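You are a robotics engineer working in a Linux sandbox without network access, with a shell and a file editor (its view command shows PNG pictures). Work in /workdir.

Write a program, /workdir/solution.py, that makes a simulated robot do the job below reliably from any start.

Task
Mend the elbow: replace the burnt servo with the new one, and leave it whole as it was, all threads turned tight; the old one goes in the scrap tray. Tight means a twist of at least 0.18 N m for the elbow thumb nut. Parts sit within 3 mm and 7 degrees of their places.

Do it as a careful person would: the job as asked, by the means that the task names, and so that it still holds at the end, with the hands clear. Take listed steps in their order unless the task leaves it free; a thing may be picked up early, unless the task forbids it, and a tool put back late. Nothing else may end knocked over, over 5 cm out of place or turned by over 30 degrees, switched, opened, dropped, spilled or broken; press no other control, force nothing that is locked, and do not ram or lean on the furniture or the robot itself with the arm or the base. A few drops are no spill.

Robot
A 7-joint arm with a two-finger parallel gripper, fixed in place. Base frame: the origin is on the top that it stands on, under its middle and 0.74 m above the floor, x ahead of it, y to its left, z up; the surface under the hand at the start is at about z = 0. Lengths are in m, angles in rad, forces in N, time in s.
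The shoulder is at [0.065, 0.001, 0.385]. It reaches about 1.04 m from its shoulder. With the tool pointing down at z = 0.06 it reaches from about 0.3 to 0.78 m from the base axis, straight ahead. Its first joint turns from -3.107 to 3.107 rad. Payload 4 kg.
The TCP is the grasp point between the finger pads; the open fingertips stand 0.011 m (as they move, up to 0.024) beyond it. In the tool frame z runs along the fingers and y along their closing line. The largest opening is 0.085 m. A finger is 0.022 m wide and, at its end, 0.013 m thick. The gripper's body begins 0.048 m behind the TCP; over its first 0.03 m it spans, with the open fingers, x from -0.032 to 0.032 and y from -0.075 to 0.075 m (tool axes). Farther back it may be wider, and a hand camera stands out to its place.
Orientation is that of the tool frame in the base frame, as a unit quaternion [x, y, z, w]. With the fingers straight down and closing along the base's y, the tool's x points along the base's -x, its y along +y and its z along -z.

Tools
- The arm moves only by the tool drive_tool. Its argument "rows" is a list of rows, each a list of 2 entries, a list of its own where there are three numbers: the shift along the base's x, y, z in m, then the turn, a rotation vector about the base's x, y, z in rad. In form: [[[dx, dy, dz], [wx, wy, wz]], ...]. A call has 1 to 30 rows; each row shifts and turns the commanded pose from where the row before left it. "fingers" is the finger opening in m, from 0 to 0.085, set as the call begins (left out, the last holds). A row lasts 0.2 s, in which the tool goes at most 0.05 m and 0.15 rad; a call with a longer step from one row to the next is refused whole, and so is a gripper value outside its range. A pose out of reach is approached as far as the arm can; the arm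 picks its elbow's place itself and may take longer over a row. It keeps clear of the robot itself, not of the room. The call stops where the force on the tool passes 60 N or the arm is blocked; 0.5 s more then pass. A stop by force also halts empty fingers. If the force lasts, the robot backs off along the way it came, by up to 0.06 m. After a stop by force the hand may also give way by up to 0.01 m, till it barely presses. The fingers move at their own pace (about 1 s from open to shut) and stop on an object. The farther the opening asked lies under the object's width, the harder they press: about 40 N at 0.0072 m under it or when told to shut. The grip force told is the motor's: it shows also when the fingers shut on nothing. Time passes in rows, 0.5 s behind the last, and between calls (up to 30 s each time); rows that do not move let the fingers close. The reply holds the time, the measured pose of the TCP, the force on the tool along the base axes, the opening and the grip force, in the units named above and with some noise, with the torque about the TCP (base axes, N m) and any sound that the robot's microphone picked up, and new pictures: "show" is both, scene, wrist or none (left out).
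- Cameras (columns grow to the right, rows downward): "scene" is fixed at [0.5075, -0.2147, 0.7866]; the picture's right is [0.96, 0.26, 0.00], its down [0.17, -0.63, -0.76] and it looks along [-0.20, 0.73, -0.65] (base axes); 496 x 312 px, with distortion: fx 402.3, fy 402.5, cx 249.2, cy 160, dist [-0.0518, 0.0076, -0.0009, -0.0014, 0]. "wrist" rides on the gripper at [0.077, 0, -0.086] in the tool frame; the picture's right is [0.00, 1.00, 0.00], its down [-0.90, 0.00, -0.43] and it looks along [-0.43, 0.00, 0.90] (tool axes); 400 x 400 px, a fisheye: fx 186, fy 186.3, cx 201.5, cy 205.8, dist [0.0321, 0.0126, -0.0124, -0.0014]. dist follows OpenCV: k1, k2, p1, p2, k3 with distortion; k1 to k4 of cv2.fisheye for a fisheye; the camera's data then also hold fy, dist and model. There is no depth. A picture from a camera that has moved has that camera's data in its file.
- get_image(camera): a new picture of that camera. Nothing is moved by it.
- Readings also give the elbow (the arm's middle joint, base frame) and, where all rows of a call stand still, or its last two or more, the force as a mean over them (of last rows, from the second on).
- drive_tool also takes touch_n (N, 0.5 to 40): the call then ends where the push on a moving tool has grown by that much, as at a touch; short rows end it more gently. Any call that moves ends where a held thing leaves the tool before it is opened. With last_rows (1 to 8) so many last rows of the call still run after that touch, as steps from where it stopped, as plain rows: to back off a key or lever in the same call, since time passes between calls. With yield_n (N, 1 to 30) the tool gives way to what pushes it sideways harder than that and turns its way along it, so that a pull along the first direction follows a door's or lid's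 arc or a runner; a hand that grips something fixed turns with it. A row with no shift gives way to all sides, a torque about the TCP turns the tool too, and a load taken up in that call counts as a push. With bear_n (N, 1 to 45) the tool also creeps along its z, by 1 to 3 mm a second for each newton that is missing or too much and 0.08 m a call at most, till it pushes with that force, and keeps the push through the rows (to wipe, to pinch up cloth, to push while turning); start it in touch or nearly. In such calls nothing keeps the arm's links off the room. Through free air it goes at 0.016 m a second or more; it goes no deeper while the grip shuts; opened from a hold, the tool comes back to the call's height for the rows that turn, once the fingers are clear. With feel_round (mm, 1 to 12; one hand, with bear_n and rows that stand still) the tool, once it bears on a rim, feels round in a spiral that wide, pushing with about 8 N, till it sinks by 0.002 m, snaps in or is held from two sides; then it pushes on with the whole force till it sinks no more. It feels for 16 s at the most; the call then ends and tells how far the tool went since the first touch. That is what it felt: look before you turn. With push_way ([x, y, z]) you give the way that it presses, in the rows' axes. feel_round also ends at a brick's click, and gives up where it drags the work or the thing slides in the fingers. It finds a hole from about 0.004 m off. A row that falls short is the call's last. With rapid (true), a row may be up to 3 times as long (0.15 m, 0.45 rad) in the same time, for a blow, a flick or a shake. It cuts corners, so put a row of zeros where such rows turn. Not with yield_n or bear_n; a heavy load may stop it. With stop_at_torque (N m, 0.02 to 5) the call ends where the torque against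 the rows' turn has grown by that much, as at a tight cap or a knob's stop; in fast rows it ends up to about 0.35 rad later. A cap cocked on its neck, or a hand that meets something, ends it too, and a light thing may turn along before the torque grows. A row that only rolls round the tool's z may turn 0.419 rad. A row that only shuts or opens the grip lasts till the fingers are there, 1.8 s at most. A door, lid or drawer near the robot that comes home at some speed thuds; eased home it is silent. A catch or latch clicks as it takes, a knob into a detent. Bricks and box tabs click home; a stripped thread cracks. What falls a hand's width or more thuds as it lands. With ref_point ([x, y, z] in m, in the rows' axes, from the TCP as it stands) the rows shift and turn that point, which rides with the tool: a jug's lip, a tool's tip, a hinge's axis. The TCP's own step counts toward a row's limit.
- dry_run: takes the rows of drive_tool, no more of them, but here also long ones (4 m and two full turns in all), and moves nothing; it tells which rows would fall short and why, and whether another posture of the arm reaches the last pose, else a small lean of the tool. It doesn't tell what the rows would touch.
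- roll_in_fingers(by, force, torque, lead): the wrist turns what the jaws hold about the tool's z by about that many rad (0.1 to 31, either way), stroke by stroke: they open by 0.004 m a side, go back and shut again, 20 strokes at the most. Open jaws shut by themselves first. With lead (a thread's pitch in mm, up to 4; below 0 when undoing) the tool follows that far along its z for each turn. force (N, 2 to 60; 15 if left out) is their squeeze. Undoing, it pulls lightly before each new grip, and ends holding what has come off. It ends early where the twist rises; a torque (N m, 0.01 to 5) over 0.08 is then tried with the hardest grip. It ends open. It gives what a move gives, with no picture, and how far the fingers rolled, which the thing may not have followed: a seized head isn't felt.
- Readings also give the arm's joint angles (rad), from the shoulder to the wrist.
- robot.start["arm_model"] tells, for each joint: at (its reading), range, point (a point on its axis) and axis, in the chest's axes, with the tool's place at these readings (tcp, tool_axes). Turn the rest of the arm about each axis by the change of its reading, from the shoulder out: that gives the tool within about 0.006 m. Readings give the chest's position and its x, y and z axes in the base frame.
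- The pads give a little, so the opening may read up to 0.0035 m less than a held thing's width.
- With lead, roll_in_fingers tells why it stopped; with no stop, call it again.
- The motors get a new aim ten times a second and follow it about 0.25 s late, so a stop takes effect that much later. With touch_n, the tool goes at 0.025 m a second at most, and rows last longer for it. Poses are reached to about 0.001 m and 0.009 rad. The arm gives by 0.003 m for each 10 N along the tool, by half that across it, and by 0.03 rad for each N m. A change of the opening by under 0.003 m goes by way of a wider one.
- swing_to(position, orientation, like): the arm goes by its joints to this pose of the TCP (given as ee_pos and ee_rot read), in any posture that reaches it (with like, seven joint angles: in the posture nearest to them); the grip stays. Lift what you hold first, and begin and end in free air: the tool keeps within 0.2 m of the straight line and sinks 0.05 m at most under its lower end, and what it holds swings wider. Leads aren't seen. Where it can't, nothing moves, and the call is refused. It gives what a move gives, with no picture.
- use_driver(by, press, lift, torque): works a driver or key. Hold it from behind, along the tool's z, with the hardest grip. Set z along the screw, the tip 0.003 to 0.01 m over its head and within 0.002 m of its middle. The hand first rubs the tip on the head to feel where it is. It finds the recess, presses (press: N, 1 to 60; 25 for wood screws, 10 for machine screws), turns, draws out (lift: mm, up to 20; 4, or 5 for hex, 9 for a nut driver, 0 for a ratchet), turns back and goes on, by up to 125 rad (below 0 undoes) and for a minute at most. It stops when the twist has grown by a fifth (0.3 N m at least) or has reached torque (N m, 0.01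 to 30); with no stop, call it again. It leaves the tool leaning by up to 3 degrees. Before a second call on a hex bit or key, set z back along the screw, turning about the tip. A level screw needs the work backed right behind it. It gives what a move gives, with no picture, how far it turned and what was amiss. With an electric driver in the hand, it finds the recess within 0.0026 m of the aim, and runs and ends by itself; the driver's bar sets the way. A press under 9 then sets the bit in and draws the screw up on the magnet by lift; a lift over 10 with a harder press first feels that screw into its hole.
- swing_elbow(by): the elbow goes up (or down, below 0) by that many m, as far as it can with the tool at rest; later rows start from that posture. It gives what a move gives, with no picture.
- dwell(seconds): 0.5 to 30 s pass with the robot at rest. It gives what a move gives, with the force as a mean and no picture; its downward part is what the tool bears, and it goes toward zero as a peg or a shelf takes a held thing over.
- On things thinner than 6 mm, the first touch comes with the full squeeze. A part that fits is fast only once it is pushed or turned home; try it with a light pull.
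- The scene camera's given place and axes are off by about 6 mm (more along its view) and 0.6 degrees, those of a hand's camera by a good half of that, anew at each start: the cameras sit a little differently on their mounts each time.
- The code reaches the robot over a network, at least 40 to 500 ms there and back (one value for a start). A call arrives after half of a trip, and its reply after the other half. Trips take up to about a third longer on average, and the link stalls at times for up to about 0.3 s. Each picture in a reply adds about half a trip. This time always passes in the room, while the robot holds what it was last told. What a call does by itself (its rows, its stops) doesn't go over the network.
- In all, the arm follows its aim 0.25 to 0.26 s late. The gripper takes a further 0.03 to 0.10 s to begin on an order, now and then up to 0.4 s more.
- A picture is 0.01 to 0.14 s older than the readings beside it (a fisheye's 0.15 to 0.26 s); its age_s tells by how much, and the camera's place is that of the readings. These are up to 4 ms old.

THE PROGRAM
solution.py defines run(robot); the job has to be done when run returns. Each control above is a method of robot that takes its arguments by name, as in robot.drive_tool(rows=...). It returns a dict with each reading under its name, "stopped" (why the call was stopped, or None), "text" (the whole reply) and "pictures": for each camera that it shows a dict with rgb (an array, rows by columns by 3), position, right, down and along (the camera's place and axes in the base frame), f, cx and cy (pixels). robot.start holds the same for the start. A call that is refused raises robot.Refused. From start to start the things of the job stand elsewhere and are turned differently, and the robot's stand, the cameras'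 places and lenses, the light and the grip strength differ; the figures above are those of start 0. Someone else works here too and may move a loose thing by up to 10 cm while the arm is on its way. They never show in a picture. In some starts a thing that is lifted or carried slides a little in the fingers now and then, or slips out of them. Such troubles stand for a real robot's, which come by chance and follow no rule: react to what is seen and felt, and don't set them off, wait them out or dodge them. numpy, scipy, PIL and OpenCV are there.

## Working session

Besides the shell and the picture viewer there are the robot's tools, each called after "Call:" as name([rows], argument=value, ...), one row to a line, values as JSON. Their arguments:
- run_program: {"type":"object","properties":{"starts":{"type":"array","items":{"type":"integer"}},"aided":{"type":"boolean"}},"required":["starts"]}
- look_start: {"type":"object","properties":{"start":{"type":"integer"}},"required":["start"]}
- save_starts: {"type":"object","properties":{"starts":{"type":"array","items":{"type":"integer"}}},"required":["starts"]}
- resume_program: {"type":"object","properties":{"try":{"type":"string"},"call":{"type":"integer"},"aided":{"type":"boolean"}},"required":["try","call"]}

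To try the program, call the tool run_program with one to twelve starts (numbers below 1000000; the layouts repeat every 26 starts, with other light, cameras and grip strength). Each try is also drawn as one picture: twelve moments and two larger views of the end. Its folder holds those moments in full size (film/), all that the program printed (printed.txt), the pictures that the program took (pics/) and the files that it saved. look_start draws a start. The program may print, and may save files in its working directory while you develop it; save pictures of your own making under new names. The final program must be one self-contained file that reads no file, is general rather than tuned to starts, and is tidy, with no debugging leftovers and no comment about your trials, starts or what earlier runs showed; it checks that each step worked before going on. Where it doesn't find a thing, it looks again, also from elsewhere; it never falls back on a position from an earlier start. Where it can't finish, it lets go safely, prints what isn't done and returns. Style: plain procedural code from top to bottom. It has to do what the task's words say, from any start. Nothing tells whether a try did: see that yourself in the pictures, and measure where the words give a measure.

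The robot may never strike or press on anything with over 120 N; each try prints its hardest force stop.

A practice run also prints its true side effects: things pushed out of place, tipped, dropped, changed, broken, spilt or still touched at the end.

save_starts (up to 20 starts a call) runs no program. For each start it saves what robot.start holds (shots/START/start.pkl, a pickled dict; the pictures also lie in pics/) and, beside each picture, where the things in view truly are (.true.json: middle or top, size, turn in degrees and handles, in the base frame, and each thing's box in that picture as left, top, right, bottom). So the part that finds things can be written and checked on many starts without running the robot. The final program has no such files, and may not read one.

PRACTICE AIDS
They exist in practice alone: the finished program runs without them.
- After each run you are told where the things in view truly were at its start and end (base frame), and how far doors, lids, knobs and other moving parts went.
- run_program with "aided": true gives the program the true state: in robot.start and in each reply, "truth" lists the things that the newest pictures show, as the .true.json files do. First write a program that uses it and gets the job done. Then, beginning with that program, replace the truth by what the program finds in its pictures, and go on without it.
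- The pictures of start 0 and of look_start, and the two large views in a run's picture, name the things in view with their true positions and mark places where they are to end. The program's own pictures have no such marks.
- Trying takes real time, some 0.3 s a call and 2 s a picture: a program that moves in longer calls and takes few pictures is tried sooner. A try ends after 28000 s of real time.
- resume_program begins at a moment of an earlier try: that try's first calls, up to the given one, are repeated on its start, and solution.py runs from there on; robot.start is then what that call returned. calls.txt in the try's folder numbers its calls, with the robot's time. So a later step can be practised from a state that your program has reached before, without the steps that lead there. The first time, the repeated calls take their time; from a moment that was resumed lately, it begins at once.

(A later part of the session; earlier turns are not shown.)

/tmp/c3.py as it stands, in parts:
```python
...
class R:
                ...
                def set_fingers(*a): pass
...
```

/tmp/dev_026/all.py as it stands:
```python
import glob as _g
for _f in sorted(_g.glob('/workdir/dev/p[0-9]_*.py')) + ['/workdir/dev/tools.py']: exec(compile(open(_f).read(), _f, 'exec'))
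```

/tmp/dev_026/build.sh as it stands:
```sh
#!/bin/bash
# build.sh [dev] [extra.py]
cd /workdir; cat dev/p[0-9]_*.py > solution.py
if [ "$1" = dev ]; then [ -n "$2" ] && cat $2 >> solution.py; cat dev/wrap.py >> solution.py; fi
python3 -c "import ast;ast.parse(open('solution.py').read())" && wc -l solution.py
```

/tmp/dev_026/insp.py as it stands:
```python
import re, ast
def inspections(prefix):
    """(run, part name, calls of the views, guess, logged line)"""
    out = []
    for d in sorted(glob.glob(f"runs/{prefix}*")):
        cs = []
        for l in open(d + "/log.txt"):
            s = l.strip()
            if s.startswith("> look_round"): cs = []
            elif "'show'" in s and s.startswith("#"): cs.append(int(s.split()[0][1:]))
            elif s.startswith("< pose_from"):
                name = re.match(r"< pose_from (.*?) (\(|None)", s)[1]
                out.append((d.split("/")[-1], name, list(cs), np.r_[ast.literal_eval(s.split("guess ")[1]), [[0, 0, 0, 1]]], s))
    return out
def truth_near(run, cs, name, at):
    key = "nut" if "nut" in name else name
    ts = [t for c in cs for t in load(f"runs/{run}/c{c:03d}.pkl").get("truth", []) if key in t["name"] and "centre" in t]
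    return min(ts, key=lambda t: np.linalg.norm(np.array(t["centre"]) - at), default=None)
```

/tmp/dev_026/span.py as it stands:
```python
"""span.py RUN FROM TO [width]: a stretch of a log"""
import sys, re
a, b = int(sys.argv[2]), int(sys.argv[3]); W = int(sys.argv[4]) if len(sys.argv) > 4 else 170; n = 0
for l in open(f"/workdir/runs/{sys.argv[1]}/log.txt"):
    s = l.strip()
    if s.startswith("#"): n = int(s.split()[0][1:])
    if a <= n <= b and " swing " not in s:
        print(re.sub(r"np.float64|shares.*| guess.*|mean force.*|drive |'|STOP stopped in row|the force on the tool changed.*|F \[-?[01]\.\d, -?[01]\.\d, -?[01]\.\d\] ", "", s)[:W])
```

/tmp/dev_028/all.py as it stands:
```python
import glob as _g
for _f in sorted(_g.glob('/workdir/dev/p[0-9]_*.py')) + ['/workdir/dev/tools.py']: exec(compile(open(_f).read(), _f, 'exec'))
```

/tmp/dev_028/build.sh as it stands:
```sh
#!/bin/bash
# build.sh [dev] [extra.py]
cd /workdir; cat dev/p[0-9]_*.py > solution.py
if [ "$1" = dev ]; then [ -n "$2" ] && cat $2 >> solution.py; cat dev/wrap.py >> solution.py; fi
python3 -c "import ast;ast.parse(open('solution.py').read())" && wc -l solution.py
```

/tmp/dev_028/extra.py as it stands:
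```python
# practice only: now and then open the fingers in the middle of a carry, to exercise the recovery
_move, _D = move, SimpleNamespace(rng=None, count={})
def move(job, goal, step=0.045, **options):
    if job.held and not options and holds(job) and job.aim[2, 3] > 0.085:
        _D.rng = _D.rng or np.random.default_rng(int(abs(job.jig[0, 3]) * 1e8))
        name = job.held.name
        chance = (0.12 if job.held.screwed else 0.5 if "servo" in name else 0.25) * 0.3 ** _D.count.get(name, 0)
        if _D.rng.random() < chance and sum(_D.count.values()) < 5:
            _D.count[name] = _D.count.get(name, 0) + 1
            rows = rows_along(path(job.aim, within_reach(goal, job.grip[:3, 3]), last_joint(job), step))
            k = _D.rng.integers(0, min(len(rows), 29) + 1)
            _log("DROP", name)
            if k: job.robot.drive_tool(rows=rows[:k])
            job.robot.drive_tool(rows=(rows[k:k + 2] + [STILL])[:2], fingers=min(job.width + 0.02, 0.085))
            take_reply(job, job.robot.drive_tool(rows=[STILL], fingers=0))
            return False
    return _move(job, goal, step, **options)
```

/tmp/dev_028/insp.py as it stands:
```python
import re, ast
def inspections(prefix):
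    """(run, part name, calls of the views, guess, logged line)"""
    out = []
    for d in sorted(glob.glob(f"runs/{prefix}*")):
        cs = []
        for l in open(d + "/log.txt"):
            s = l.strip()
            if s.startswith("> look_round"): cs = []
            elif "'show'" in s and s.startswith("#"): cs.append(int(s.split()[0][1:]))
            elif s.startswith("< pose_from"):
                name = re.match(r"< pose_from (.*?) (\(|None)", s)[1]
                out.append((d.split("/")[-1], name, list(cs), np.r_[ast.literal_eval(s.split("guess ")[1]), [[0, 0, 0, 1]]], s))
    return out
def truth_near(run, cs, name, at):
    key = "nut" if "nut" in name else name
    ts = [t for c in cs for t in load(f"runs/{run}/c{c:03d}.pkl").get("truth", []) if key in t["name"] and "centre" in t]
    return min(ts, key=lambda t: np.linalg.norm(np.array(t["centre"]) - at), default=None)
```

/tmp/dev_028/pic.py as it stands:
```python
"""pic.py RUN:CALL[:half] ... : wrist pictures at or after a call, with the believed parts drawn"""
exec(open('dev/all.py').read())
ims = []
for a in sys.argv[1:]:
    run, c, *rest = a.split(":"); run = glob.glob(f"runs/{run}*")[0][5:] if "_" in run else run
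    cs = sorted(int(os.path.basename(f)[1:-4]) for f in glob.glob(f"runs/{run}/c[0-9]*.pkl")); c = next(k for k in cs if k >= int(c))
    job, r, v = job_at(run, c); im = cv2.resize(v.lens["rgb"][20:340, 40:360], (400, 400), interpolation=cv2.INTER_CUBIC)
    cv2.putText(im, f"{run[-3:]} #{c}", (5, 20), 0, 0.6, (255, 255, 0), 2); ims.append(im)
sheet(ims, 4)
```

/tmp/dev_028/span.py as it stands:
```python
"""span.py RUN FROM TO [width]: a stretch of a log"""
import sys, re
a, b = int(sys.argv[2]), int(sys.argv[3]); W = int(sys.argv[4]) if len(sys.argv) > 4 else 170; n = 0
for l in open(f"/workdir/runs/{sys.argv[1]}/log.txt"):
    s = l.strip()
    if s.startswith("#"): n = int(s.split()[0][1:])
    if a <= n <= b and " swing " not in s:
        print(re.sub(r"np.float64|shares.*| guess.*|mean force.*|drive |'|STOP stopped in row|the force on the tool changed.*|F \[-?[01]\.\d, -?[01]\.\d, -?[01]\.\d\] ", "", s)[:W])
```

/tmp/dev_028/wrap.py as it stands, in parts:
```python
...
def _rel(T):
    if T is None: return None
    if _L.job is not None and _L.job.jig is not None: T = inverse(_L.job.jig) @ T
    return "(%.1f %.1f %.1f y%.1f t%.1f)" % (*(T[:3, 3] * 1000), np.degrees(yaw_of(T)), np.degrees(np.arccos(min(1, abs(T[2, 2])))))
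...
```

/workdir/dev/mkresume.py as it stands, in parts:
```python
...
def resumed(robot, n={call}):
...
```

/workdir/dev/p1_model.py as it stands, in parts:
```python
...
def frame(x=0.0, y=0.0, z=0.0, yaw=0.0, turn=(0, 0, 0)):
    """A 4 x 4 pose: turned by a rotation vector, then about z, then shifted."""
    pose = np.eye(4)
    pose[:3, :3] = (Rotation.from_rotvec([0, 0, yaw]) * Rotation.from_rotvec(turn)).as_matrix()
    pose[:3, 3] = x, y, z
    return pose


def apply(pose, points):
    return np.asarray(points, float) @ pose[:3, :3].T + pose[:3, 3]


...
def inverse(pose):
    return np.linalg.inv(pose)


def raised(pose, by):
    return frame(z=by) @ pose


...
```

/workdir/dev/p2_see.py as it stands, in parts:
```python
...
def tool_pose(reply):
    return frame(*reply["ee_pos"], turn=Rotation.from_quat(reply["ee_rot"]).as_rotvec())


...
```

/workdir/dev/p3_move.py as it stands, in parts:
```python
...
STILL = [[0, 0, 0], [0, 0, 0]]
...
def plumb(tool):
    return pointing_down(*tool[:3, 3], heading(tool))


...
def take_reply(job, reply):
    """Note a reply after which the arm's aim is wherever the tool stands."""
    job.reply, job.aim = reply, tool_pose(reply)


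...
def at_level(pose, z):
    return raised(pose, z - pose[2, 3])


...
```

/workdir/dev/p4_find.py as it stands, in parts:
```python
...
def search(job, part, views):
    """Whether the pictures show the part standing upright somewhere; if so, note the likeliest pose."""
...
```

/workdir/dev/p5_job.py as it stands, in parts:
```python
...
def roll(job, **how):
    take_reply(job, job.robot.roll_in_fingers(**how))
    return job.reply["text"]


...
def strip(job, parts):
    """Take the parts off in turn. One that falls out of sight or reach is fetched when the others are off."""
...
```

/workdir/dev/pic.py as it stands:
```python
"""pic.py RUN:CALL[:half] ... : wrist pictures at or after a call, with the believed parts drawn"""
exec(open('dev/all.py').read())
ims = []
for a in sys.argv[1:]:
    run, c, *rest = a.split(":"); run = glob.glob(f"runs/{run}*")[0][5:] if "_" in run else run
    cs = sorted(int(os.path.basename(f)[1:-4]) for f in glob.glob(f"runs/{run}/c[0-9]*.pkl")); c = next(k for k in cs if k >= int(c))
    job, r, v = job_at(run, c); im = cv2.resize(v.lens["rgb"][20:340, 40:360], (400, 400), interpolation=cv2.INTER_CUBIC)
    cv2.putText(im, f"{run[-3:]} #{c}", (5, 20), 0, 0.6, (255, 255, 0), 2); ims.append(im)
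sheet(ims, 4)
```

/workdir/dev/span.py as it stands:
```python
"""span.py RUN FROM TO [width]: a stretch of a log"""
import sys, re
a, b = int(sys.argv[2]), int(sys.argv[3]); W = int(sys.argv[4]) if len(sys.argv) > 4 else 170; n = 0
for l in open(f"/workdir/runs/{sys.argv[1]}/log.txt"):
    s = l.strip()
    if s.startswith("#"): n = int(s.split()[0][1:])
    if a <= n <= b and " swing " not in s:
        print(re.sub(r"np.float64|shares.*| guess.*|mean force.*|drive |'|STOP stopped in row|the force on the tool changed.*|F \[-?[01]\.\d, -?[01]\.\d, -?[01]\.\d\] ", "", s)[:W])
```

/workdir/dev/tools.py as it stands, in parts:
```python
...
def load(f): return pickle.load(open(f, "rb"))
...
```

Call:
resume_program(try="029_start185", call=421, aided=true)

```text
start 185: the program ran to its end; ended at 1343 s after 9 calls; force stops 0; side effects: none; picture: runs/030_start185/film.png
truly, at the start (base frame, m): new servo middle [0.521, 0.078, 0.022], turned -102.0 degrees; forearm link middle [0.517, 0.24, 0.083], turned 45.0 degrees; bearing bridge middle [0.471, 0.194, 0.089], turned 45.0 degrees; elbow thumb nut middle [0.506, 0.158, 0.102], turned 45.0 degrees; elbow thumb nut middle [0.436, 0.229, 0.102], turned 45.0 degrees; burnt servo middle [0.463, 0.186, 0.044], turned 45.0 degrees; scrap top [0.655, 0.389, 0.004], turned 64.0 degrees
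truly, at the end (base frame, m): new servo middle [0.521, 0.078, 0.022], turned -102.0 degrees; servo horn middle [0.471, 0.194, 0.069], turned 45.0 degrees; forearm link middle [0.406, 0.367, 0.012], turned 108.0 degrees; bearing bridge middle [0.466, 0.131, 0.082], turned 124.0 degrees; elbow thumb nut middle [0.506, 0.158, 0.107], turned 120.0 degrees; elbow thumb nut middle [0.588, 0.465, 0.008], turned -47.0 degrees; burnt servo middle [0.463, 0.186, 0.044], turned 45.0 degrees; scrap top [0.655, 0.389, 0.004], turned 64.0 degrees; scrap tray middle [0.655, 0.389, 0.018], turned 64.0 degrees; elbow leaflet middle [0.244, 0.445, 0.133], turned 60.0 degrees
start (2.0 -50.8 123.9 y149.0 t0.6) [2.6, -1.0, 0.5] w 26.6 (array([ -0.9, -49.3, 100.5]), 0, 149.0)
0.1803, 0.6751] | chest position: [0.0, 0.0001, 0.3848] | chest axes: [[1.0, 0.0, 0.0], [0.0, 1.0, 0.0], [0.0, 0.0, 1.0]] | fingers rolled: 1.693 | strokes: 2
rolled (-2.3 -49.0 123.6 y51.7 t0.6) [0.8, -0.2, -0.3] w 40.5 (array([ -0.9, -49.3,  99.5]), 0, 51.0)
0.2482, 0.6401] | chest position: [0.0, 0.0001, 0.3848] | chest axes: [[1.0, 0.0, 0.0], [0.0, 1.0, 0.0], [0.0, 0.0, 1.0]] | fingers rolled: 1.693 | strokes: 2
rolled (-1.4 -48.8 123.7 y-45.7 t0.3) [0.8, -0.6, 0.7] w 40.5 (array([ -0.9, -49.3,  99.5]), 0, -47.0)
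0.2286, 0.6527] | chest position: [0.0, 0.0001, 0.3848] | chest axes: [[1.0, 0.0, 0.0], [0.0, 1.0, 0.0], [0.0, 0.0, 1.0]] | fingers rolled: 1.693 | strokes: 2
rolled (-0.3 -49.4 123.8 y-21.6 t0.7) [-0.8, -0.4, 0.2] w 40.8 (array([ -0.9, -49.3,  99.5]), 0, -144.0)
0.2069, 0.6651] | chest position: [0.0, 0.0001, 0.3848] | chest axes: [[1.0, 0.0, 0.0], [0.0, 1.0, 0.0], [0.0, 0.0, 1.0]] | fingers rolled: 1.693 | strokes: 3
rolled (-0.7 -49.4 123.9 y1.7 t0.9) [-0.9, 0.2, 0.5] w 40.8 (array([ -0.9, -49.3,  99.5]), 0, 120.0)
calls 426 cpu 2
```

```bash
cd /workdir && cat > /tmp/body.py <<'EOF'
def tell(job, what):
    job.reply = r = job.robot.drive_tool(rows=[STILL] * 2, show="wrist")
    ts = [t for t in r["truth"] if "nut" in t["name"]]
    t = min(ts, key=lambda t: np.linalg.norm(np.array(t["centre"]) - r["ee_pos"]), default=None)
    print(what, _rel(tool_pose(r)), r["contact_force"], t and (np.round((apply(inverse(job.jig), t["centre"]) - [0, 0, 0.0075]) * 1000, 1).tolist(), t["tilt"]))
def pull(job):
    z = job.aim[2, 3]; free = move(job, raised(job.aim, 0.004), step=0.001, touch_n=4)
    print("   pull free", free, "rose %.1f" % ((job.aim[2, 3] - z) * 1000), job.reply["contact_force"]); return free
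def run(robot):
    job = resumed(robot); tell(job, "start"); job.held = None
    home = frame(*apply(job.jig, [0.001, -0.0505, 0.135])) @ frame(*-job.aim[:3, 3]) @ plumb(job.aim)
    home = frame(turn=(0, 0, 0)) @ home
    for off in (0, 0.001, 0.002, 0.003, -0.001, -0.002, -0.003):
        if not pull(job):
            print(roll(job, by=-31, force=25, torque=0.6, lead=-1).split("stopped")[-1][:60].replace("\n", " | ")); set_fingers(job, 0)
        move(job, at_level(job.aim, home[2, 3]), step=0.003, touch_n=15)
        base = home.copy(); base[:3, 3] += off * job.jig[:3, 1]
        move(job, base, step=0.003); move(job, base, step=0.003); tell(job, "== over %.0f" % (off * 1000))
        for force in (4, 8): move(job, raised(base, -0.018), step=0.001, touch_n=force)
        tell(job, "   down")
        if pull(job):
            for force in (4,): move(job, raised(base, -0.018), step=0.001, touch_n=force)
            for k in range(2):
                take_reply(job, robot.drive_tool(rows=[[[0, 0, 0], [0, 0, -0.14]]] * 8, bear_n=5)); tell(job, "   turned")
                if not pull(job): break
EOF
python3 dev/mkresume.py 029_start185 417 /tmp/body.py && dev/build.sh dev dev/extra.py
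```

```text
1772 solution.py
```

Call:
resume_program(try="029_start185", call=421, aided=true)

```text
start 185: the program ran to its end; ended at 1525 s after 86 calls; force stops 0; side effects: el nut0 is still touched; picture: runs/031_start185/film.png
truly, at the start (base frame, m): new servo middle [0.521, 0.078, 0.022], turned -102.0 degrees; forearm link middle [0.517, 0.24, 0.083], turned 45.0 degrees; bearing bridge middle [0.471, 0.194, 0.089], turned 45.0 degrees; elbow thumb nut middle [0.506, 0.158, 0.102], turned 45.0 degrees; elbow thumb nut middle [0.436, 0.229, 0.102], turned 45.0 degrees; burnt servo middle [0.463, 0.186, 0.044], turned 45.0 degrees; scrap top [0.655, 0.389, 0.004], turned 64.0 degrees
truly, at the end (base frame, m): new servo middle [0.521, 0.078, 0.022], turned -102.0 degrees; servo horn middle [0.471, 0.194, 0.069], turned 45.0 degrees; forearm link middle [0.406, 0.367, 0.012], turned 108.0 degrees; bearing bridge middle [0.466, 0.131, 0.082], turned 124.0 degrees; elbow thumb nut middle [0.509, 0.159, 0.11], turned -44.0 degrees; elbow thumb nut middle [0.588, 0.465, 0.008], turned -47.0 degrees; burnt servo middle [0.463, 0.186, 0.044], turned 45.0 degrees; scrap top [0.655, 0.389, 0.004], turned 64.0 degrees; scrap tray middle [0.655, 0.389, 0.018], turned 64.0 degrees; elbow leaflet middle [0.244, 0.445, 0.133], turned 60.0 degrees; output flange middle [0.832, 0.455, 0.029], turned 58.0 degrees
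123.9 y149.1 t0.5) [2.8, -0.9, 0.2] ([-0.9, -49.3, 100.5], 0)
   pull free False rose 0.0 [0.8, 0.8, -0.6]
: it has come off its thread and is still held
== over 0 (1.2 -50.1 134.8 y149.5 t0.2) [0.2, 0.9, 0.4] ([-0.9, -49.3, 111.5], 0)
   down (1.8 -50.6 123.3 y149.0 t0.2) [2.1, 0.9, -1.2] ([-0.9, -49.3, 100.5], 0)
   pull free False rose 0.3 [0.1, 1.3, 0.4]
   pull free True rose 3.8 [-0.5, 0.6, -0.2]
== over 1 (1.3 -49.3 134.7 y149.5 t0.3) [0.1, 0.2, 0.3] ([-0.9, -47.9, 111.5], 0)
   down (1.5 -50.2 123.2 y148.9 t0.1) [2.6, -0.8, -0.1] ([-0.9, -49.3, 100.5], 0)
   pull free False rose 0.0 [0.8, 0.0, -0.6]
   pull free False rose 0.0 [-0.7, 0.1, -0.7]
: the twist at the wrist rose to the torque asked for
== over 2 (1.2 -49.2 135.4 y149.1 t0.1) [0.0, -0.3, -0.3] ([1.2, -48.6, 111.5], 0)
   down (0.3 -49.6 124.1 y149.0 t0.3) [1.5, -2.0, -0.2] ([-0.9, -49.3, 100.5], 0)
   pull free False rose 0.0 [-0.7, -1.0, 0.5]
   pull free False rose 0.0 [-0.5, 0.0, -0.8]
: the twist at the wrist rose to the torque asked for
== over 3 (0.8 -47.7 134.6 y149.1 t0.2) [0.1, 0.1, 0.2] ([-0.9, -46.5, 111.5], 0)
   down (1.2 -47.5 125.7 y149.1 t0.2) [-0.8, 0.2, 0.1] ([-0.9, -46.5, 102.5], 0)
   pull free True rose 4.2 [-0.1, 0.4, -0.2]
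   turned (2.1 -48.2 125.6 y84.6 t0.4) [0.2, 0.4, 4.9] ([1.9, -46.5, 102.5], 0)
   pull free False rose 0.0 [-0.5, 0.8, -0.3]
   pull free True rose 4.1 [0.3, -0.7, -0.6]
== over -1 (1.1 -51.3 135.7 y149.3 t0.3) [-1.1, 0.1, -0.8] ([-0.9, -50.7, 112.5], 0)
   down (1.5 -50.3 123.1 y148.9 t0.4) [2.0, 3.7, -0.4] ([-0.9, -49.3, 100.5], 0)
   pull free False rose 0.0 [-0.2, 1.3, -0.9]
   pull free False rose 0.0 [0.8, -0.2, -0.4]
: the twist at the wrist rose to the torque asked for
== over -2 (1.0 -52.5 135.1 y148.8 t0.2) [-0.2, 0.4, 0.2] ([-1.6, -51.4, 112.5], 0)
   down (0.4 -52.1 125.1 y149.3 t0.2) [-1.1, -0.1, 0.3] ([-1.6, -51.4, 102.5], 0)
   pull free True rose 4.0 [0.0, 0.0, 0.1]
   turned (-0.6 -52.1 122.7 y84.8 t0.2) [-5.6, -1.4, 7.1] ([-0.9, -49.3, 100.5], 0)
   pull free False rose 0.0 [-2.5, -0.6, 1.7]
   pull free False rose 0.0 [-3.7, -0.4, 0.5]
: it has come off its thread and is still held
== over -3 (1.0 -53.7 134.8 y149.0 t0.2) [-0.5, 1.1, -0.6] ([-1.6, -51.4, 112.5], 0)
   down (1.8 -53.8 125.1 y149.0 t0.2) [0.5, -0.2, 0.2] ([-0.9, -52.1, 102.5], 0)
   pull free True rose 4.0 [0.2, 0.3, -0.9]
   turned (2.0 -54.2 125.1 y85.2 t0.3) [0.2, -0.1, 5.7] ([2.0, -50.7, 102.5], 0)
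   pull free False rose 0.1 [0.0, 0.3, 1.7]
calls 503 cpu 2
```

```bash
cd /workdir && cat > /tmp/body.py <<'EOF'
def tell(job, what):
    job.reply = r = job.robot.drive_tool(rows=[STILL] * 2, show="wrist")
    ts = [t for t in r["truth"] if "nut" in t["name"]]
    t = min(ts, key=lambda t: np.linalg.norm(np.array(t["centre"]) - r["ee_pos"]), default=None)
    print(what, _rel(tool_pose(r)), r["contact_force"], t and (np.round((apply(inverse(job.jig), t["centre"]) - [0, 0, 0.0075]) * 1000, 1).tolist(), t["tilt"]))
def run(robot):
    job = resumed(robot); job.held = None
    home = frame(*apply(job.jig, [0.001, -0.0505, 0.135])) @ frame(*-job.aim[:3, 3]) @ plumb(job.aim)
    for ox, oy in ((0, 0), (0, 1), (0, 2.5), (0, -1), (0, -2), (0, -3), (2.5, 0), (-2.5, 0), (1, 0), (-1, 0), (0, 0)):
        for k in range(3):
            if move(job, at_level(job.aim, home[2, 3]), step=0.003, touch_n=15): break
            print("   stuck", job.reply["contact_force"])
        base = home.copy(); base[:3, 3] += job.jig[:3, :3] @ [ox / 1000, oy / 1000, 0]
        move(job, base, step=0.003); move(job, base, step=0.003)
        for force in (4, 8): move(job, raised(base, -0.018), step=0.001, touch_n=force)
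        tell(job, "== %s %s" % (ox, oy)); mid = job.aim; out = []
        for side in (1, -1):
            free = move(job, mid @ frame(y=0.003 * side), step=0.001, touch_n=4)
            out.append((free, round((inverse(mid) @ tool_pose(job.reply))[1, 3] * 1000, 1), job.reply["contact_force"]))
        move(job, mid, step=0.001); print("   ", out)
EOF
python3 dev/mkresume.py 029_start185 417 /tmp/body.py && dev/build.sh dev dev/extra.py
```

```text
1767 solution.py
```

Call:
resume_program(try="029_start185", call=421, aided=true)

```text
start 185: the program ran to its end; ended at 1429 s after 99 calls; force stops 0; side effects: el nut0 is still touched; picture: runs/032_start185/film.png
truly, at the start (base frame, m): new servo middle [0.521, 0.078, 0.022], turned -102.0 degrees; forearm link middle [0.517, 0.24, 0.083], turned 45.0 degrees; bearing bridge middle [0.471, 0.194, 0.089], turned 45.0 degrees; elbow thumb nut middle [0.506, 0.158, 0.102], turned 45.0 degrees; elbow thumb nut middle [0.436, 0.229, 0.102], turned 45.0 degrees; burnt servo middle [0.463, 0.186, 0.044], turned 45.0 degrees; scrap top [0.655, 0.389, 0.004], turned 64.0 degrees
truly, at the end (base frame, m): new servo middle [0.521, 0.078, 0.022], turned -102.0 degrees; servo horn middle [0.471, 0.194, 0.069], turned 45.0 degrees; forearm link middle [0.406, 0.367, 0.012], turned 108.0 degrees; bearing bridge middle [0.466, 0.131, 0.082], turned 124.0 degrees; elbow thumb nut middle [0.506, 0.158, 0.108], turned 149.0 degrees; elbow thumb nut middle [0.588, 0.465, 0.008], turned -47.0 degrees; burnt servo middle [0.463, 0.186, 0.044], turned 45.0 degrees; scrap top [0.655, 0.389, 0.004], turned 64.0 degrees; scrap tray middle [0.655, 0.389, 0.018], turned 64.0 degrees; elbow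 leaflet middle [0.244, 0.445, 0.133], turned 60.0 degrees; output flange middle [0.832, 0.455, 0.029], turned 58.0 degrees
== 0 0 (1.9 -50.5 123.9 y149.1 t0.1) [3.2, 2.0, 0.9] ([-0.9, -49.3, 100.5], 0)
    [(False, np.float64(-0.0), [1.0, 0.2, 0.9]), (False, np.float64(-0.0), [0.9, 0.2, -0.4])]
== 0 1 (0.5 -49.6 125.7 y149.0 t0.6) [-0.9, 1.3, -0.7] ([-1.6, -48.6, 102.5], 1)
    [(True, np.float64(2.2), [0.3, 0.1, 0.9]), (True, np.float64(-1.9), [-0.1, -0.2, -0.1])]
== 0 2.5 (1.2 -48.1 125.8 y149.0 t0.2) [-0.4, 0.0, 1.4] ([-0.2, -47.2, 102.5], 0)
    [(True, np.float64(2.7), [-0.4, -0.2, -0.2]), (True, np.float64(-2.9), [0.5, -1.2, 3.4])]
== 0 -1 (0.8 -52.0 125.6 y149.3 t0.1) [-1.0, 0.7, -0.1] ([-0.9, -50.7, 102.5], 0)
    [(True, np.float64(2.5), [0.2, 0.7, 0.0]), (True, np.float64(-2.2), [0.6, -0.8, -0.6])]
== 0 -2 (0.8 -52.5 125.8 y148.8 t0.1) [0.1, -0.2, -0.2] ([-0.9, -52.1, 102.5], 0)
    [(True, np.float64(2.6), [0.4, 0.0, -0.1]), (True, np.float64(-3.7), [-0.7, 0.0, 0.8])]
== 0 -3 (1.2 -53.2 125.7 y149.3 t0.1) [-0.6, 0.5, 0.8] ([-0.2, -52.8, 102.5], 0)
    [(True, np.float64(2.9), [0.2, 0.0, -0.7]), (True, np.float64(-2.8), [-0.3, -0.1, -0.1])]
== 2.5 0 (3.7 -50.6 125.8 y148.8 t0.1) [-0.3, -0.5, 0.2] ([2.0, -49.3, 102.5], 0)
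    [(True, np.float64(2.9), [0.6, -0.8, -0.5]), (True, np.float64(-3.2), [0.8, 0.5, 0.0])]
== -2.5 0 (-1.4 -50.8 125.8 y149.3 t0.4) [-0.2, 0.3, 1.6] ([-3.0, -50.0, 102.5], 1)
    [(True, np.float64(2.4), [-0.4, 0.6, 0.9]), (True, np.float64(-2.7), [0.3, 0.2, -0.6])]
== 1 0 (1.8 -50.4 123.1 y149.2 t0.1) [-0.8, 0.9, 0.1] ([-0.9, -49.3, 100.5], 0)
    [(False, np.float64(0.1), [0.8, 0.1, 0.1]), (False, np.float64(0.0), [-0.9, -1.5, -0.6])]
== -1 0 (0.8 -50.3 124.8 y149.2 t0.1) [0.5, 2.0, -0.4] ([-0.9, -49.3, 101.5], 0)
    [(True, np.float64(0.2), [0.9, 5.4, 0.1]), (True, np.float64(-0.4), [1.0, 0.0, 0.8])]
== 0 0 (1.3 -50.2 123.3 y149.4 t0.5) [-1.5, 1.7, 0.1] ([-0.9, -49.3, 100.5], 0)
    [(False, np.float64(-0.0), [-0.3, 0.6, -0.3]), (False, np.float64(-0.0), [0.2, -0.2, -0.5])]
calls 516 cpu 2
```

```bash
cd /workdir && python3 - <<'EOF'
import glob, re, collections
n = collections.Counter(); starts = 0
for f in sorted(glob.glob("runs/02[13689]_*/log.txt")):
    L = [l.strip() for l in open(f)]; part = ""; starts += 1; ev = []; w = 0; ins = False; drop = -99
    for i, s in enumerate(L):
        if s.startswith(("> put_down", "> insert", "> lay_in")): part = s.split(" ", 2)[2]; step = s.split()[1]
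        if s.startswith("DROP"): drop = i
        if s.startswith("> insert"): w = 0
        if s.startswith("< watch True"): w += 1
        if s.startswith("< insert"): n[(part.split()[-1], w, s.split()[2])] += 1
        if "left the tool" in s and i - drop > 4:
            m = re.search(r"\((\S+) (\S+) (\S+) y", s); ev.append("%s/%s(%s,%s,%s)" % (part, step[:3], *[x.split(".")[0] for x in m.groups()]))
    if ev: print(f[5:17], *ev)
print(starts); print(sorted(n.items()))
EOF
```

```text
021_start105 front nut/put(-60,120,54) back nut/put(-109,-102,151)
021_start123 new servo/ins(-227,-59,108) new servo/ins(-145,-36,111)
021_start129 front nut/put(191,-88,147)
023_start133 forearm/ins(58,119,147)
023_start140 new servo/put(-89,119,115)
023_start144 new servo/ins(-11,1,143)
026_start105 forearm/ins(187,-112,127) forearm/ins(193,-95,122) forearm/put(184,-119,201)
026_start107 burnt servo/lay(239,8,137)
026_start129 new servo/ins(-94,17,110)
028_start172 back nut/ins(0,50,147)
029_start183 back nut/put(103,111,115) back nut/ins(103,113,146)
029_start185 new servo/ins(-36,-93,107)
029_start188 horn/put(225,-124,30)
029_start190 horn/put(15,53,162)
52
[(('bridge', 0, 'False'), 3), (('bridge', 1, 'False'), 1), (('bridge', 1, 'True'), 32), (('bridge', 2, 'True'), 2), (('bridge', 3, 'True'), 2), (('bridge', 5, 'True'), 1), (('forearm', 0, 'False'), 4), (('forearm', 1, 'True'), 34), (('forearm', 2, 'True'), 1), (('forearm', 3, 'True'), 1), (('forearm', 4, 'True'), 1), (('forearm', 5, 'False'), 6), (('forearm', 5, 'True'), 1), (('horn', 0, 'False'), 3), (('horn', 1, 'True'), 35), (('horn', 2, 'False'), 1), (('horn', 2, 'True'), 4), (('horn', 3, 'True'), 1), (('horn', 4, 'True'), 1), (('nut', 0, 'False'), 5), (('nut', 1, 'True'), 67), (('nut', 2, 'True'), 3), (('nut', 3, 'True'),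 1), (('servo', 0, 'False'), 20), (('servo', 1, 'True'), 37), (('servo', 2, 'True'), 1), (('servo', 3, 'True'), 2)]
```

```bash
cd /workdir && python3 dev/span.py 029_start190 166 173 150 | head; python3 dev/span.py 029_start190 236 262 150; python3 dev/pic.py 029_start190:169 029_start190:197 029_start189:197 029_start189:587
```

```text
#166 t741 17  (15.9 54.4 261.2 y59.0 t0.5) w70.3 q7 -1.73 el 0.75
#167 t742 3  (15.5 53.0 164.9 y58.9 t0.4) w70.3 q7 -1.64 el 0.71
#168 t745 3 {touch_n: 4} (15.4 54.3 124.1 y58.9 t0.4) w70.3 q7 -1.60 el 0.69
#169 t746 1 {show: wrist} (15.6 54.2 124.6 y58.9 t0.4) w70.3 q7 -1.60 el 0.69
< pose_from horn (32.7 87.3 12.7 y20.8 t82.6) tilt 83 TRUE (43.0 90.8 14.1 y44.7 t0.1) tilt 82 [[2.14, 0.0, 0.0, 0.0, 82.61]]
< find horn None (32.7 87.3 12.7 y20.8 t82.6) TRUE (43.0 90.8 14.1 y44.7 t0.1) tilt 82 
> grasp horn
> drag horn
#170 t761 1 {fingers: 0} (6.9 59.3 124.7 y58.8 t1.5) F [-4.0, 15.3, 7.0] w4.5 q7 -1.61 el 0.70  
#172 t762 1  (15.9 53.0 162.0 y58.8 t0.7) w0.1 q7 -1.63 el 0.72  1: the held thing left the tool; the commanded pose is
#236 t902 5 {touch_n: 8} (-10.4 -0.7 63.6 y89.6 t0.6) w45.2 q7 -0.69 el 0.65  5: 
< insert True (-11.1 1.0 21.2 y0.2 t0.2)
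#237 t903 1 {fingers: 0.062} (-9.7 -1.2 63.6 y89.6 t1.1) w62.3 q7 -0.69 el 0.65  
#238 t905 5  (-10.1 -0.5 115.3 y89.6 t1.1) w62.3 q7 -0.76 el 0.69
#239 t906 1 {show: wrist} (-10.2 -0.6 114.9 y89.6 t1.1) w62.3 q7 -0.76 el 0.69
< confirm new servo True (-10.8 -0.1 21.7 y0.2 t0.1) TRUE (-9.8 0.6 22.0 y-0.3 t0.1) tilt 0 
> put_on horn
> grasp horn
#241 t908 1 {fingers: 0.045} (-10.2 -0.6 115.0 y89.6 t1.1) w44.8 q7 -0.76 el 0.69  
#242 t909 2  (-10.6 -1.8 162.9 y89.6 t1.1) w44.8 q7 -0.83 el 0.72
#243 t911 4  (23.4 80.5 163.7 y81.5 t16.9) w44.8 q7 -0.83 el 0.71
#244 t912 1  (21.5 81.9 129.7 y81.3 t17.0) w44.8 q7 -0.76 el 0.69
#245 t914 3 {touch_n: 4} (21.9 82.4 86.8 y81.3 t17.0) w44.8 q7 -0.67 el 0.66
#246 t915 1 {show: wrist} (21.8 82.2 86.9 y81.3 t17.0) w44.8 q7 -0.67 el 0.66
< confirm horn True (23.7 87.2 -1.0 y-143.3 t0.1) TRUE (23.9 87.4 0.1 y-144.3 t0.1) tilt 0 
#247 t918 15 {touch_n: 4} (24.3 84.0 58.7 y81.4 t16.9) w44.8 q7 -0.62 el 0.64  9: 
#248 t919 1 {show: wrist} (24.6 83.9 59.0 y81.4 t16.9) w44.8 q7 -0.62 el 0.64
< confirm horn True (23.4 87.2 -1.0 y-142.8 t0.1) TRUE (23.9 87.4 0.1 y-144.3 t0.1) tilt 0 
#249 t920 1  (25.1 82.3 90.6 y81.4 t16.9) w44.8 q7 -0.68 el 0.66
< grasp False grip [ 4.2 -0.  28.7] [-16.9   0. ] (26.1 86.5 61.9 y-143.6 t0.7)  
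> grasp horn
> drag horn
#250 t922 1 {fingers: 0} (25.0 82.5 89.6 y81.5 t17.0) w0.0 q7 -0.68 el 0.66  
#252 t923 2  (24.8 81.0 164.4 y81.3 t16.8) w0.0 q7 -0.83 el 0.71
#253 t924 2  (19.8 80.1 162.3 y74.5 t17.5) w0.0 q7 -0.89 el 0.71
#254 t925 2  (22.1 80.4 100.8 y74.6 t17.5) w0.0 q7 -0.75 el 0.67
#255 t928 3 {touch_n: 4} (23.4 80.3 64.2 y74.6 t17.4) w0.0 q7 -0.67 el 0.65  3: 
< RuntimeError the horn is out of the hands reach
< RuntimeError the horn is out of the hands reach
< RuntimeError the horn is out of the hands reach
> stand_back
#256 t930 5  (21.2 79.7 249.0 y74.5 t17.3) w0.0 q7 -1.07 el 0.75
> take_off front nut
> take_off back nut
> take_off bridge
> take_off forearm
> take_off horn
> take_off front nut
> take_off back nut
> take_off bridge
> take_off forearm
> take_off horn
> scrap burnt servo
> put_on new servo
> put_on horn
> grasp horn
> drag horn
#257 t931 1 {fingers: 0} (21.3 79.7 248.8 y74.6 t17.5) w0.0 q7 -1.07 el 0.74  
#259 t932 1  (20.6 80.4 248.8 y74.6 t17.5) w0.0 q7 -1.07 el 0.74
#260 t934 4  (23.5 80.6 96.6 y74.7 t17.4) w0.0 q7 -0.74 el 0.67
#261 t937 2 {touch_n: 4} (21.8 80.1 67.8 y74.7 t17.3) F [2.0, 0.3, 1.1] w0.0 q7 -0.67 el 0.65  2: 
< RuntimeError the horn is out of the hands reach
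< RuntimeError the horn is out of the hands reach
< RuntimeError the horn is out of the hands reach
> stand_back
#262 t938 5  (22.1 77.8 249.1 y74.6 t17.4) w0.0 q7 -1.06 el 0.75
```

View /workdir/pics/t.png

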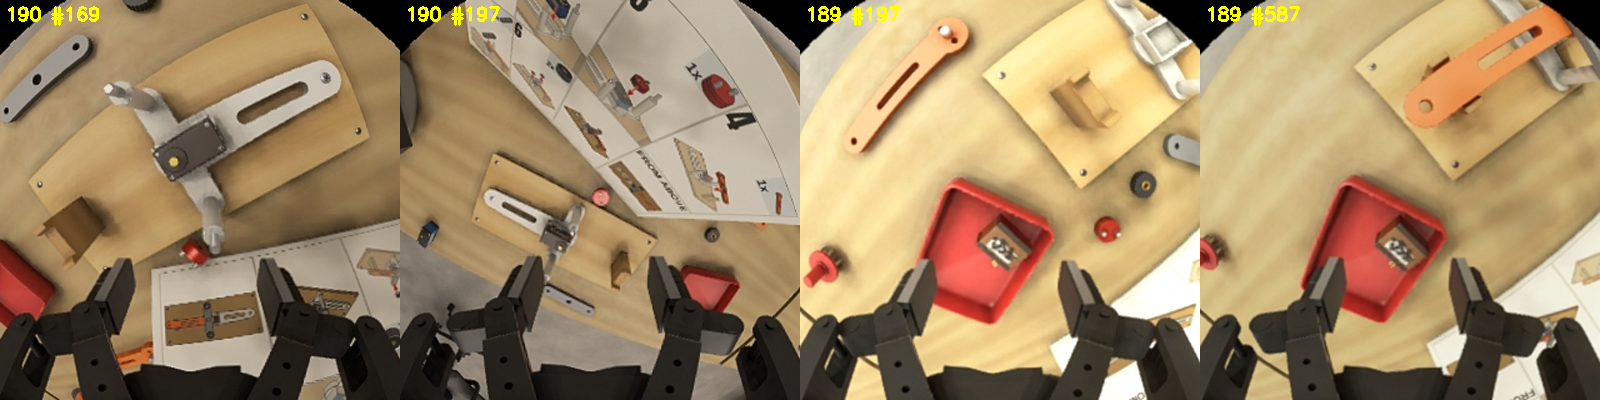

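```bash
cd /workdir && cat > /tmp/list.py <<'EOF'
exec(open('dev/all.py').read()); exec(open('dev/insp.py').read())
for k, (run, name, cs, g, s) in enumerate(inspections(sys.argv[1])):
    t = truth_near(run, cs, name, g[:3, 3]) if cs else None
    if t is not None and np.linalg.norm(g[:2, 3] - t['centre'][:2]) < 0.03 and " None" in s[:40]: print(k, run[-3:], name, cs, np.round((g[:3, 3] - t['centre']) * 1000))
EOF
python3 /tmp/list.py 029; python3 - <<'EOF'
import pickle
r = pickle.load(open("/workdir/runs/029_start190/c169.pkl", "rb"))
for t in r["truth"]:
    if "leaflet" in t["name"]: print(t)
EOF
python3 dev/span.py 029_start186 212 232 130 | grep -v "^<\|show"; python3 dev/span.py 029_start191 86 112 140 | grep -v "show"
```

```text
79 189 burnt servo [193, 195, 197] [ 3.  2. 11.]
81 189 burnt servo [213, 215, 217] [-11. -19.  11.]
90 189 burnt servo [583, 585, 587] [-2. -0. 11.]
92 189 burnt servo [602, 604, 607] [-19. -20.  42.]
101 189 burnt servo [709, 711, 713] [13. 19.  5.]
109 189 burnt servo [807, 809, 811] [-3. -5. 11.]
112 189 burnt servo [836, 838, 841] [-15. -19.  42.]
114 189 burnt servo [864, 867, 869] [-19.  17.  -4.]
117 189 burnt servo [937, 939, 942] [-7. -4. -4.]
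125 189 burnt servo [1029, 1032, 1034] [ 8.  6. -4.]
{'name': 'elbow leaflet', 'centre': [0.422, -0.14, 0.133], 'size': [0.42, 0.193, 0.265], 'yaw': -64.0, 'tilt': 0, 'foot_top_z': [0.0, 0.265]}
> grasp new servo
#214 t840 1 {fingers: (0.0418)} (-114.9 -74.0 144.4 y24.5 t0.3) w42.0 q7 -1.61 el 0.74  
#215 t846 29  (-72.5 -57.1 143.9 y-131.3 t5.5) w42.0 q7 0.67 el 0.72
#217 t850 2 {touch_n: 4} (-73.8 -56.6 109.8 y-131.6 t6.0) w42.0 q7 0.95 el 0.71
#219 t855 15 {touch_n: 4} (-73.2 -57.0 50.2 y-131.6 t5.5) w42.0 q7 0.90 el 0.66
#221 t857 1 {fingers: 0} (-73.2 -56.7 50.5 y-131.6 t5.5) w25.0 q7 0.90 el 0.67  
> put_down new servo
#223 t859 6 {touch_n: 15} (-73.6 -57.0 67.6 y-131.6 t5.5) w25.0 q7 0.91 el 0.68
#224 t860 3  (-73.9 -58.1 159.0 y-131.6 t5.5) w24.3 q7 1.04 el 0.74
#225 t864 12  (83.2 -111.5 159.5 y150.2 t0.2) w24.3 q7 0.08 el 0.68
#226 t865 3  (83.0 -112.1 58.7 y150.4 t0.3) w24.3 q7 0.09 el 0.62
#227 t868 8  (90.5 -118.5 92.0 y149.9 t55.8) F [3.2, 0.8, 30.6] w24.3 q7 0.11 el 0.57
#229 t870 7 {touch_n: 15} (90.4 -117.3 90.9 y150.0 t55.1) F [-0.5, 0.0, 4.5] w24.3 q7 0.11 el 0.57  7: 
> stand_back new servo
> put_down new servo
#231 t872 7 {touch_n: 15} (90.9 -118.4 109.0 y150.0 t55.4) w24.3 q7 0.11 el 0.59
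#232 t873 2  (89.3 -118.8 160.5 y150.0 t55.3) w24.3 q7 0.11 el 0.65
#86 t542 roll_ 0 {by: -31, force: 25, torque: 0.6, lead: -1} (1.2 49.7 122.8 y9.7 t1.2) w41.6 q7 2.82 el 0.61  
#87 t613 roll_ 0 {by: -31, force: 25, torque: 0.6, lead: -1} (1.5 49.7 129.9 y9.3 t0.9) w27.4 q7 2.82 el 0.62 STOP it has come off its threa
#88 t614 1 {fingers: 0} (1.5 49.8 129.8 y9.3 t0.9) w27.4 q7 2.82 el 0.62  
< grasp True grip [ 0.3  0.1 25.9] [-0.4  0.3] (1.3 50.2 103.9 y-170.5 t0.5)  
> put_down back nut
< free_spot back nut (-45.0 -140.0 -0.0 y99.5 t0.0)
#91 t620 5 {touch_n: 15} (1.1 49.0 143.9 y9.3 t0.9) w27.4 q7 2.84 el 0.63
#92 t621 1  (1.8 49.0 147.9 y9.2 t0.9) w27.4 q7 2.84 el 0.63
DROP back nut
#93 t622 2 {fingers: 0.0474} (-6.1 20.6 146.9 y-4.2 t1.0) w47.8 q7 2.70 el 0.63
#94 t623 1 {fingers: 0} (-6.1 20.2 146.5 y-4.2 t1.0) w0.0 q7 2.70 el 0.63  
> note_loss back nut
#95 t624 1  (-6.8 20.8 160.7 y-4.2 t0.8) w0.0 q7 2.72 el 0.64
#96 t626 1 {fingers: 0.07} (-6.6 20.8 160.5 y-4.2 t0.8) w70.3 q7 2.72 el 0.64  
> find back nut
#97 t628 2  (-7.3 18.3 221.8 y-4.2 t0.9) w70.3 q7 2.80 el 0.67
#98 t634 27  (-6.3 20.0 220.3 y155.7 t0.4) w70.3 q7 -0.09 el 0.74
< confirm back nut True (-0.1 50.2 99.2 y-0.0 t0.0) TRUE (1.7 50.1 100.5 y8.6 t0.0) tilt 0 
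< find back nut None (-0.1 50.2 99.2 y-0.0 t0.0) TRUE (1.7 50.1 100.5 y8.6 t0.0) tilt 0 
> grasp back nut
#101 t637 1 {fingers: 0.0444} (-6.3 19.9 220.2 y155.9 t0.4) w43.9 q7 -0.09 el 0.74  
#102 t638 3  (-0.1 49.8 219.7 y134.7 t0.4) w43.9 q7 -0.46 el 0.75
#103 t640 2 {touch_n: 4} (-0.2 50.4 186.2 y134.8 t0.3) w43.9 q7 -0.46 el 0.73
< confirm back nut True (0.4 50.3 99.3 y-0.0 t0.1) TRUE (1.7 50.1 100.5 y8.6 t0.0) tilt 0 
#105 t646 16 {touch_n: 4} (0.2 50.2 125.7 y134.8 t0.3) w43.9 q7 -0.46 el 0.70
< confirm back nut True (0.5 49.9 100.2 y-0.0 t0.1) TRUE (1.7 50.1 100.5 y8.6 t0.0) tilt 0 
< confirm back nut True (0.7 49.8 100.5 y-0.0 t0.2) TRUE (1.7 50.1 100.5 y8.6 t0.0) tilt 0 
#107 t719 roll_ 0 {by: -31, force: 25, torque: 0.6, lead: -1} (1.1 49.7 129.2 y13.1 t0.6) w41.9 q7 2.86 el 0.62  
#108 t761 roll_ 0 {by: -31, force: 25, torque: 0.6, lead: -1} (1.2 49.7 129.6 y-142.3 t0.4) w41.9 q7 0.67 el 0.69 STOP it turns too hard, or
#109 t798 roll_ 0 {by: -31, force: 25, torque: 0.6, lead: -1} (1.2 49.0 130.7 y-82.7 t0.5) w41.9 q7 1.46 el 0.67 STOP it turns too hard, or 
#110 t832 roll_ 0 {by: -31, force: 25, torque: 0.6, lead: -1} (1.1 50.3 131.0 y-45.4 t0.5) w41.9 q7 1.99 el 0.65 STOP it turns too hard, or 
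#111 t894 roll_ 0 {by: -31, force: 25, torque: 0.6, lead: -1} (2.2 49.9 134.0 y12.6 t0.6) w41.2 q7 2.87 el 0.62  
#112 t895 2  (2.4 48.9 195.5 y12.6 t0.5) w41.2 q7 2.95 el 0.65
< grasp False grip [ 0.5  0.  25.5] [ 0.5 -0.2] (2.0 48.9 170.1 y-122.2 t1.0)  
> grasp back nut
```

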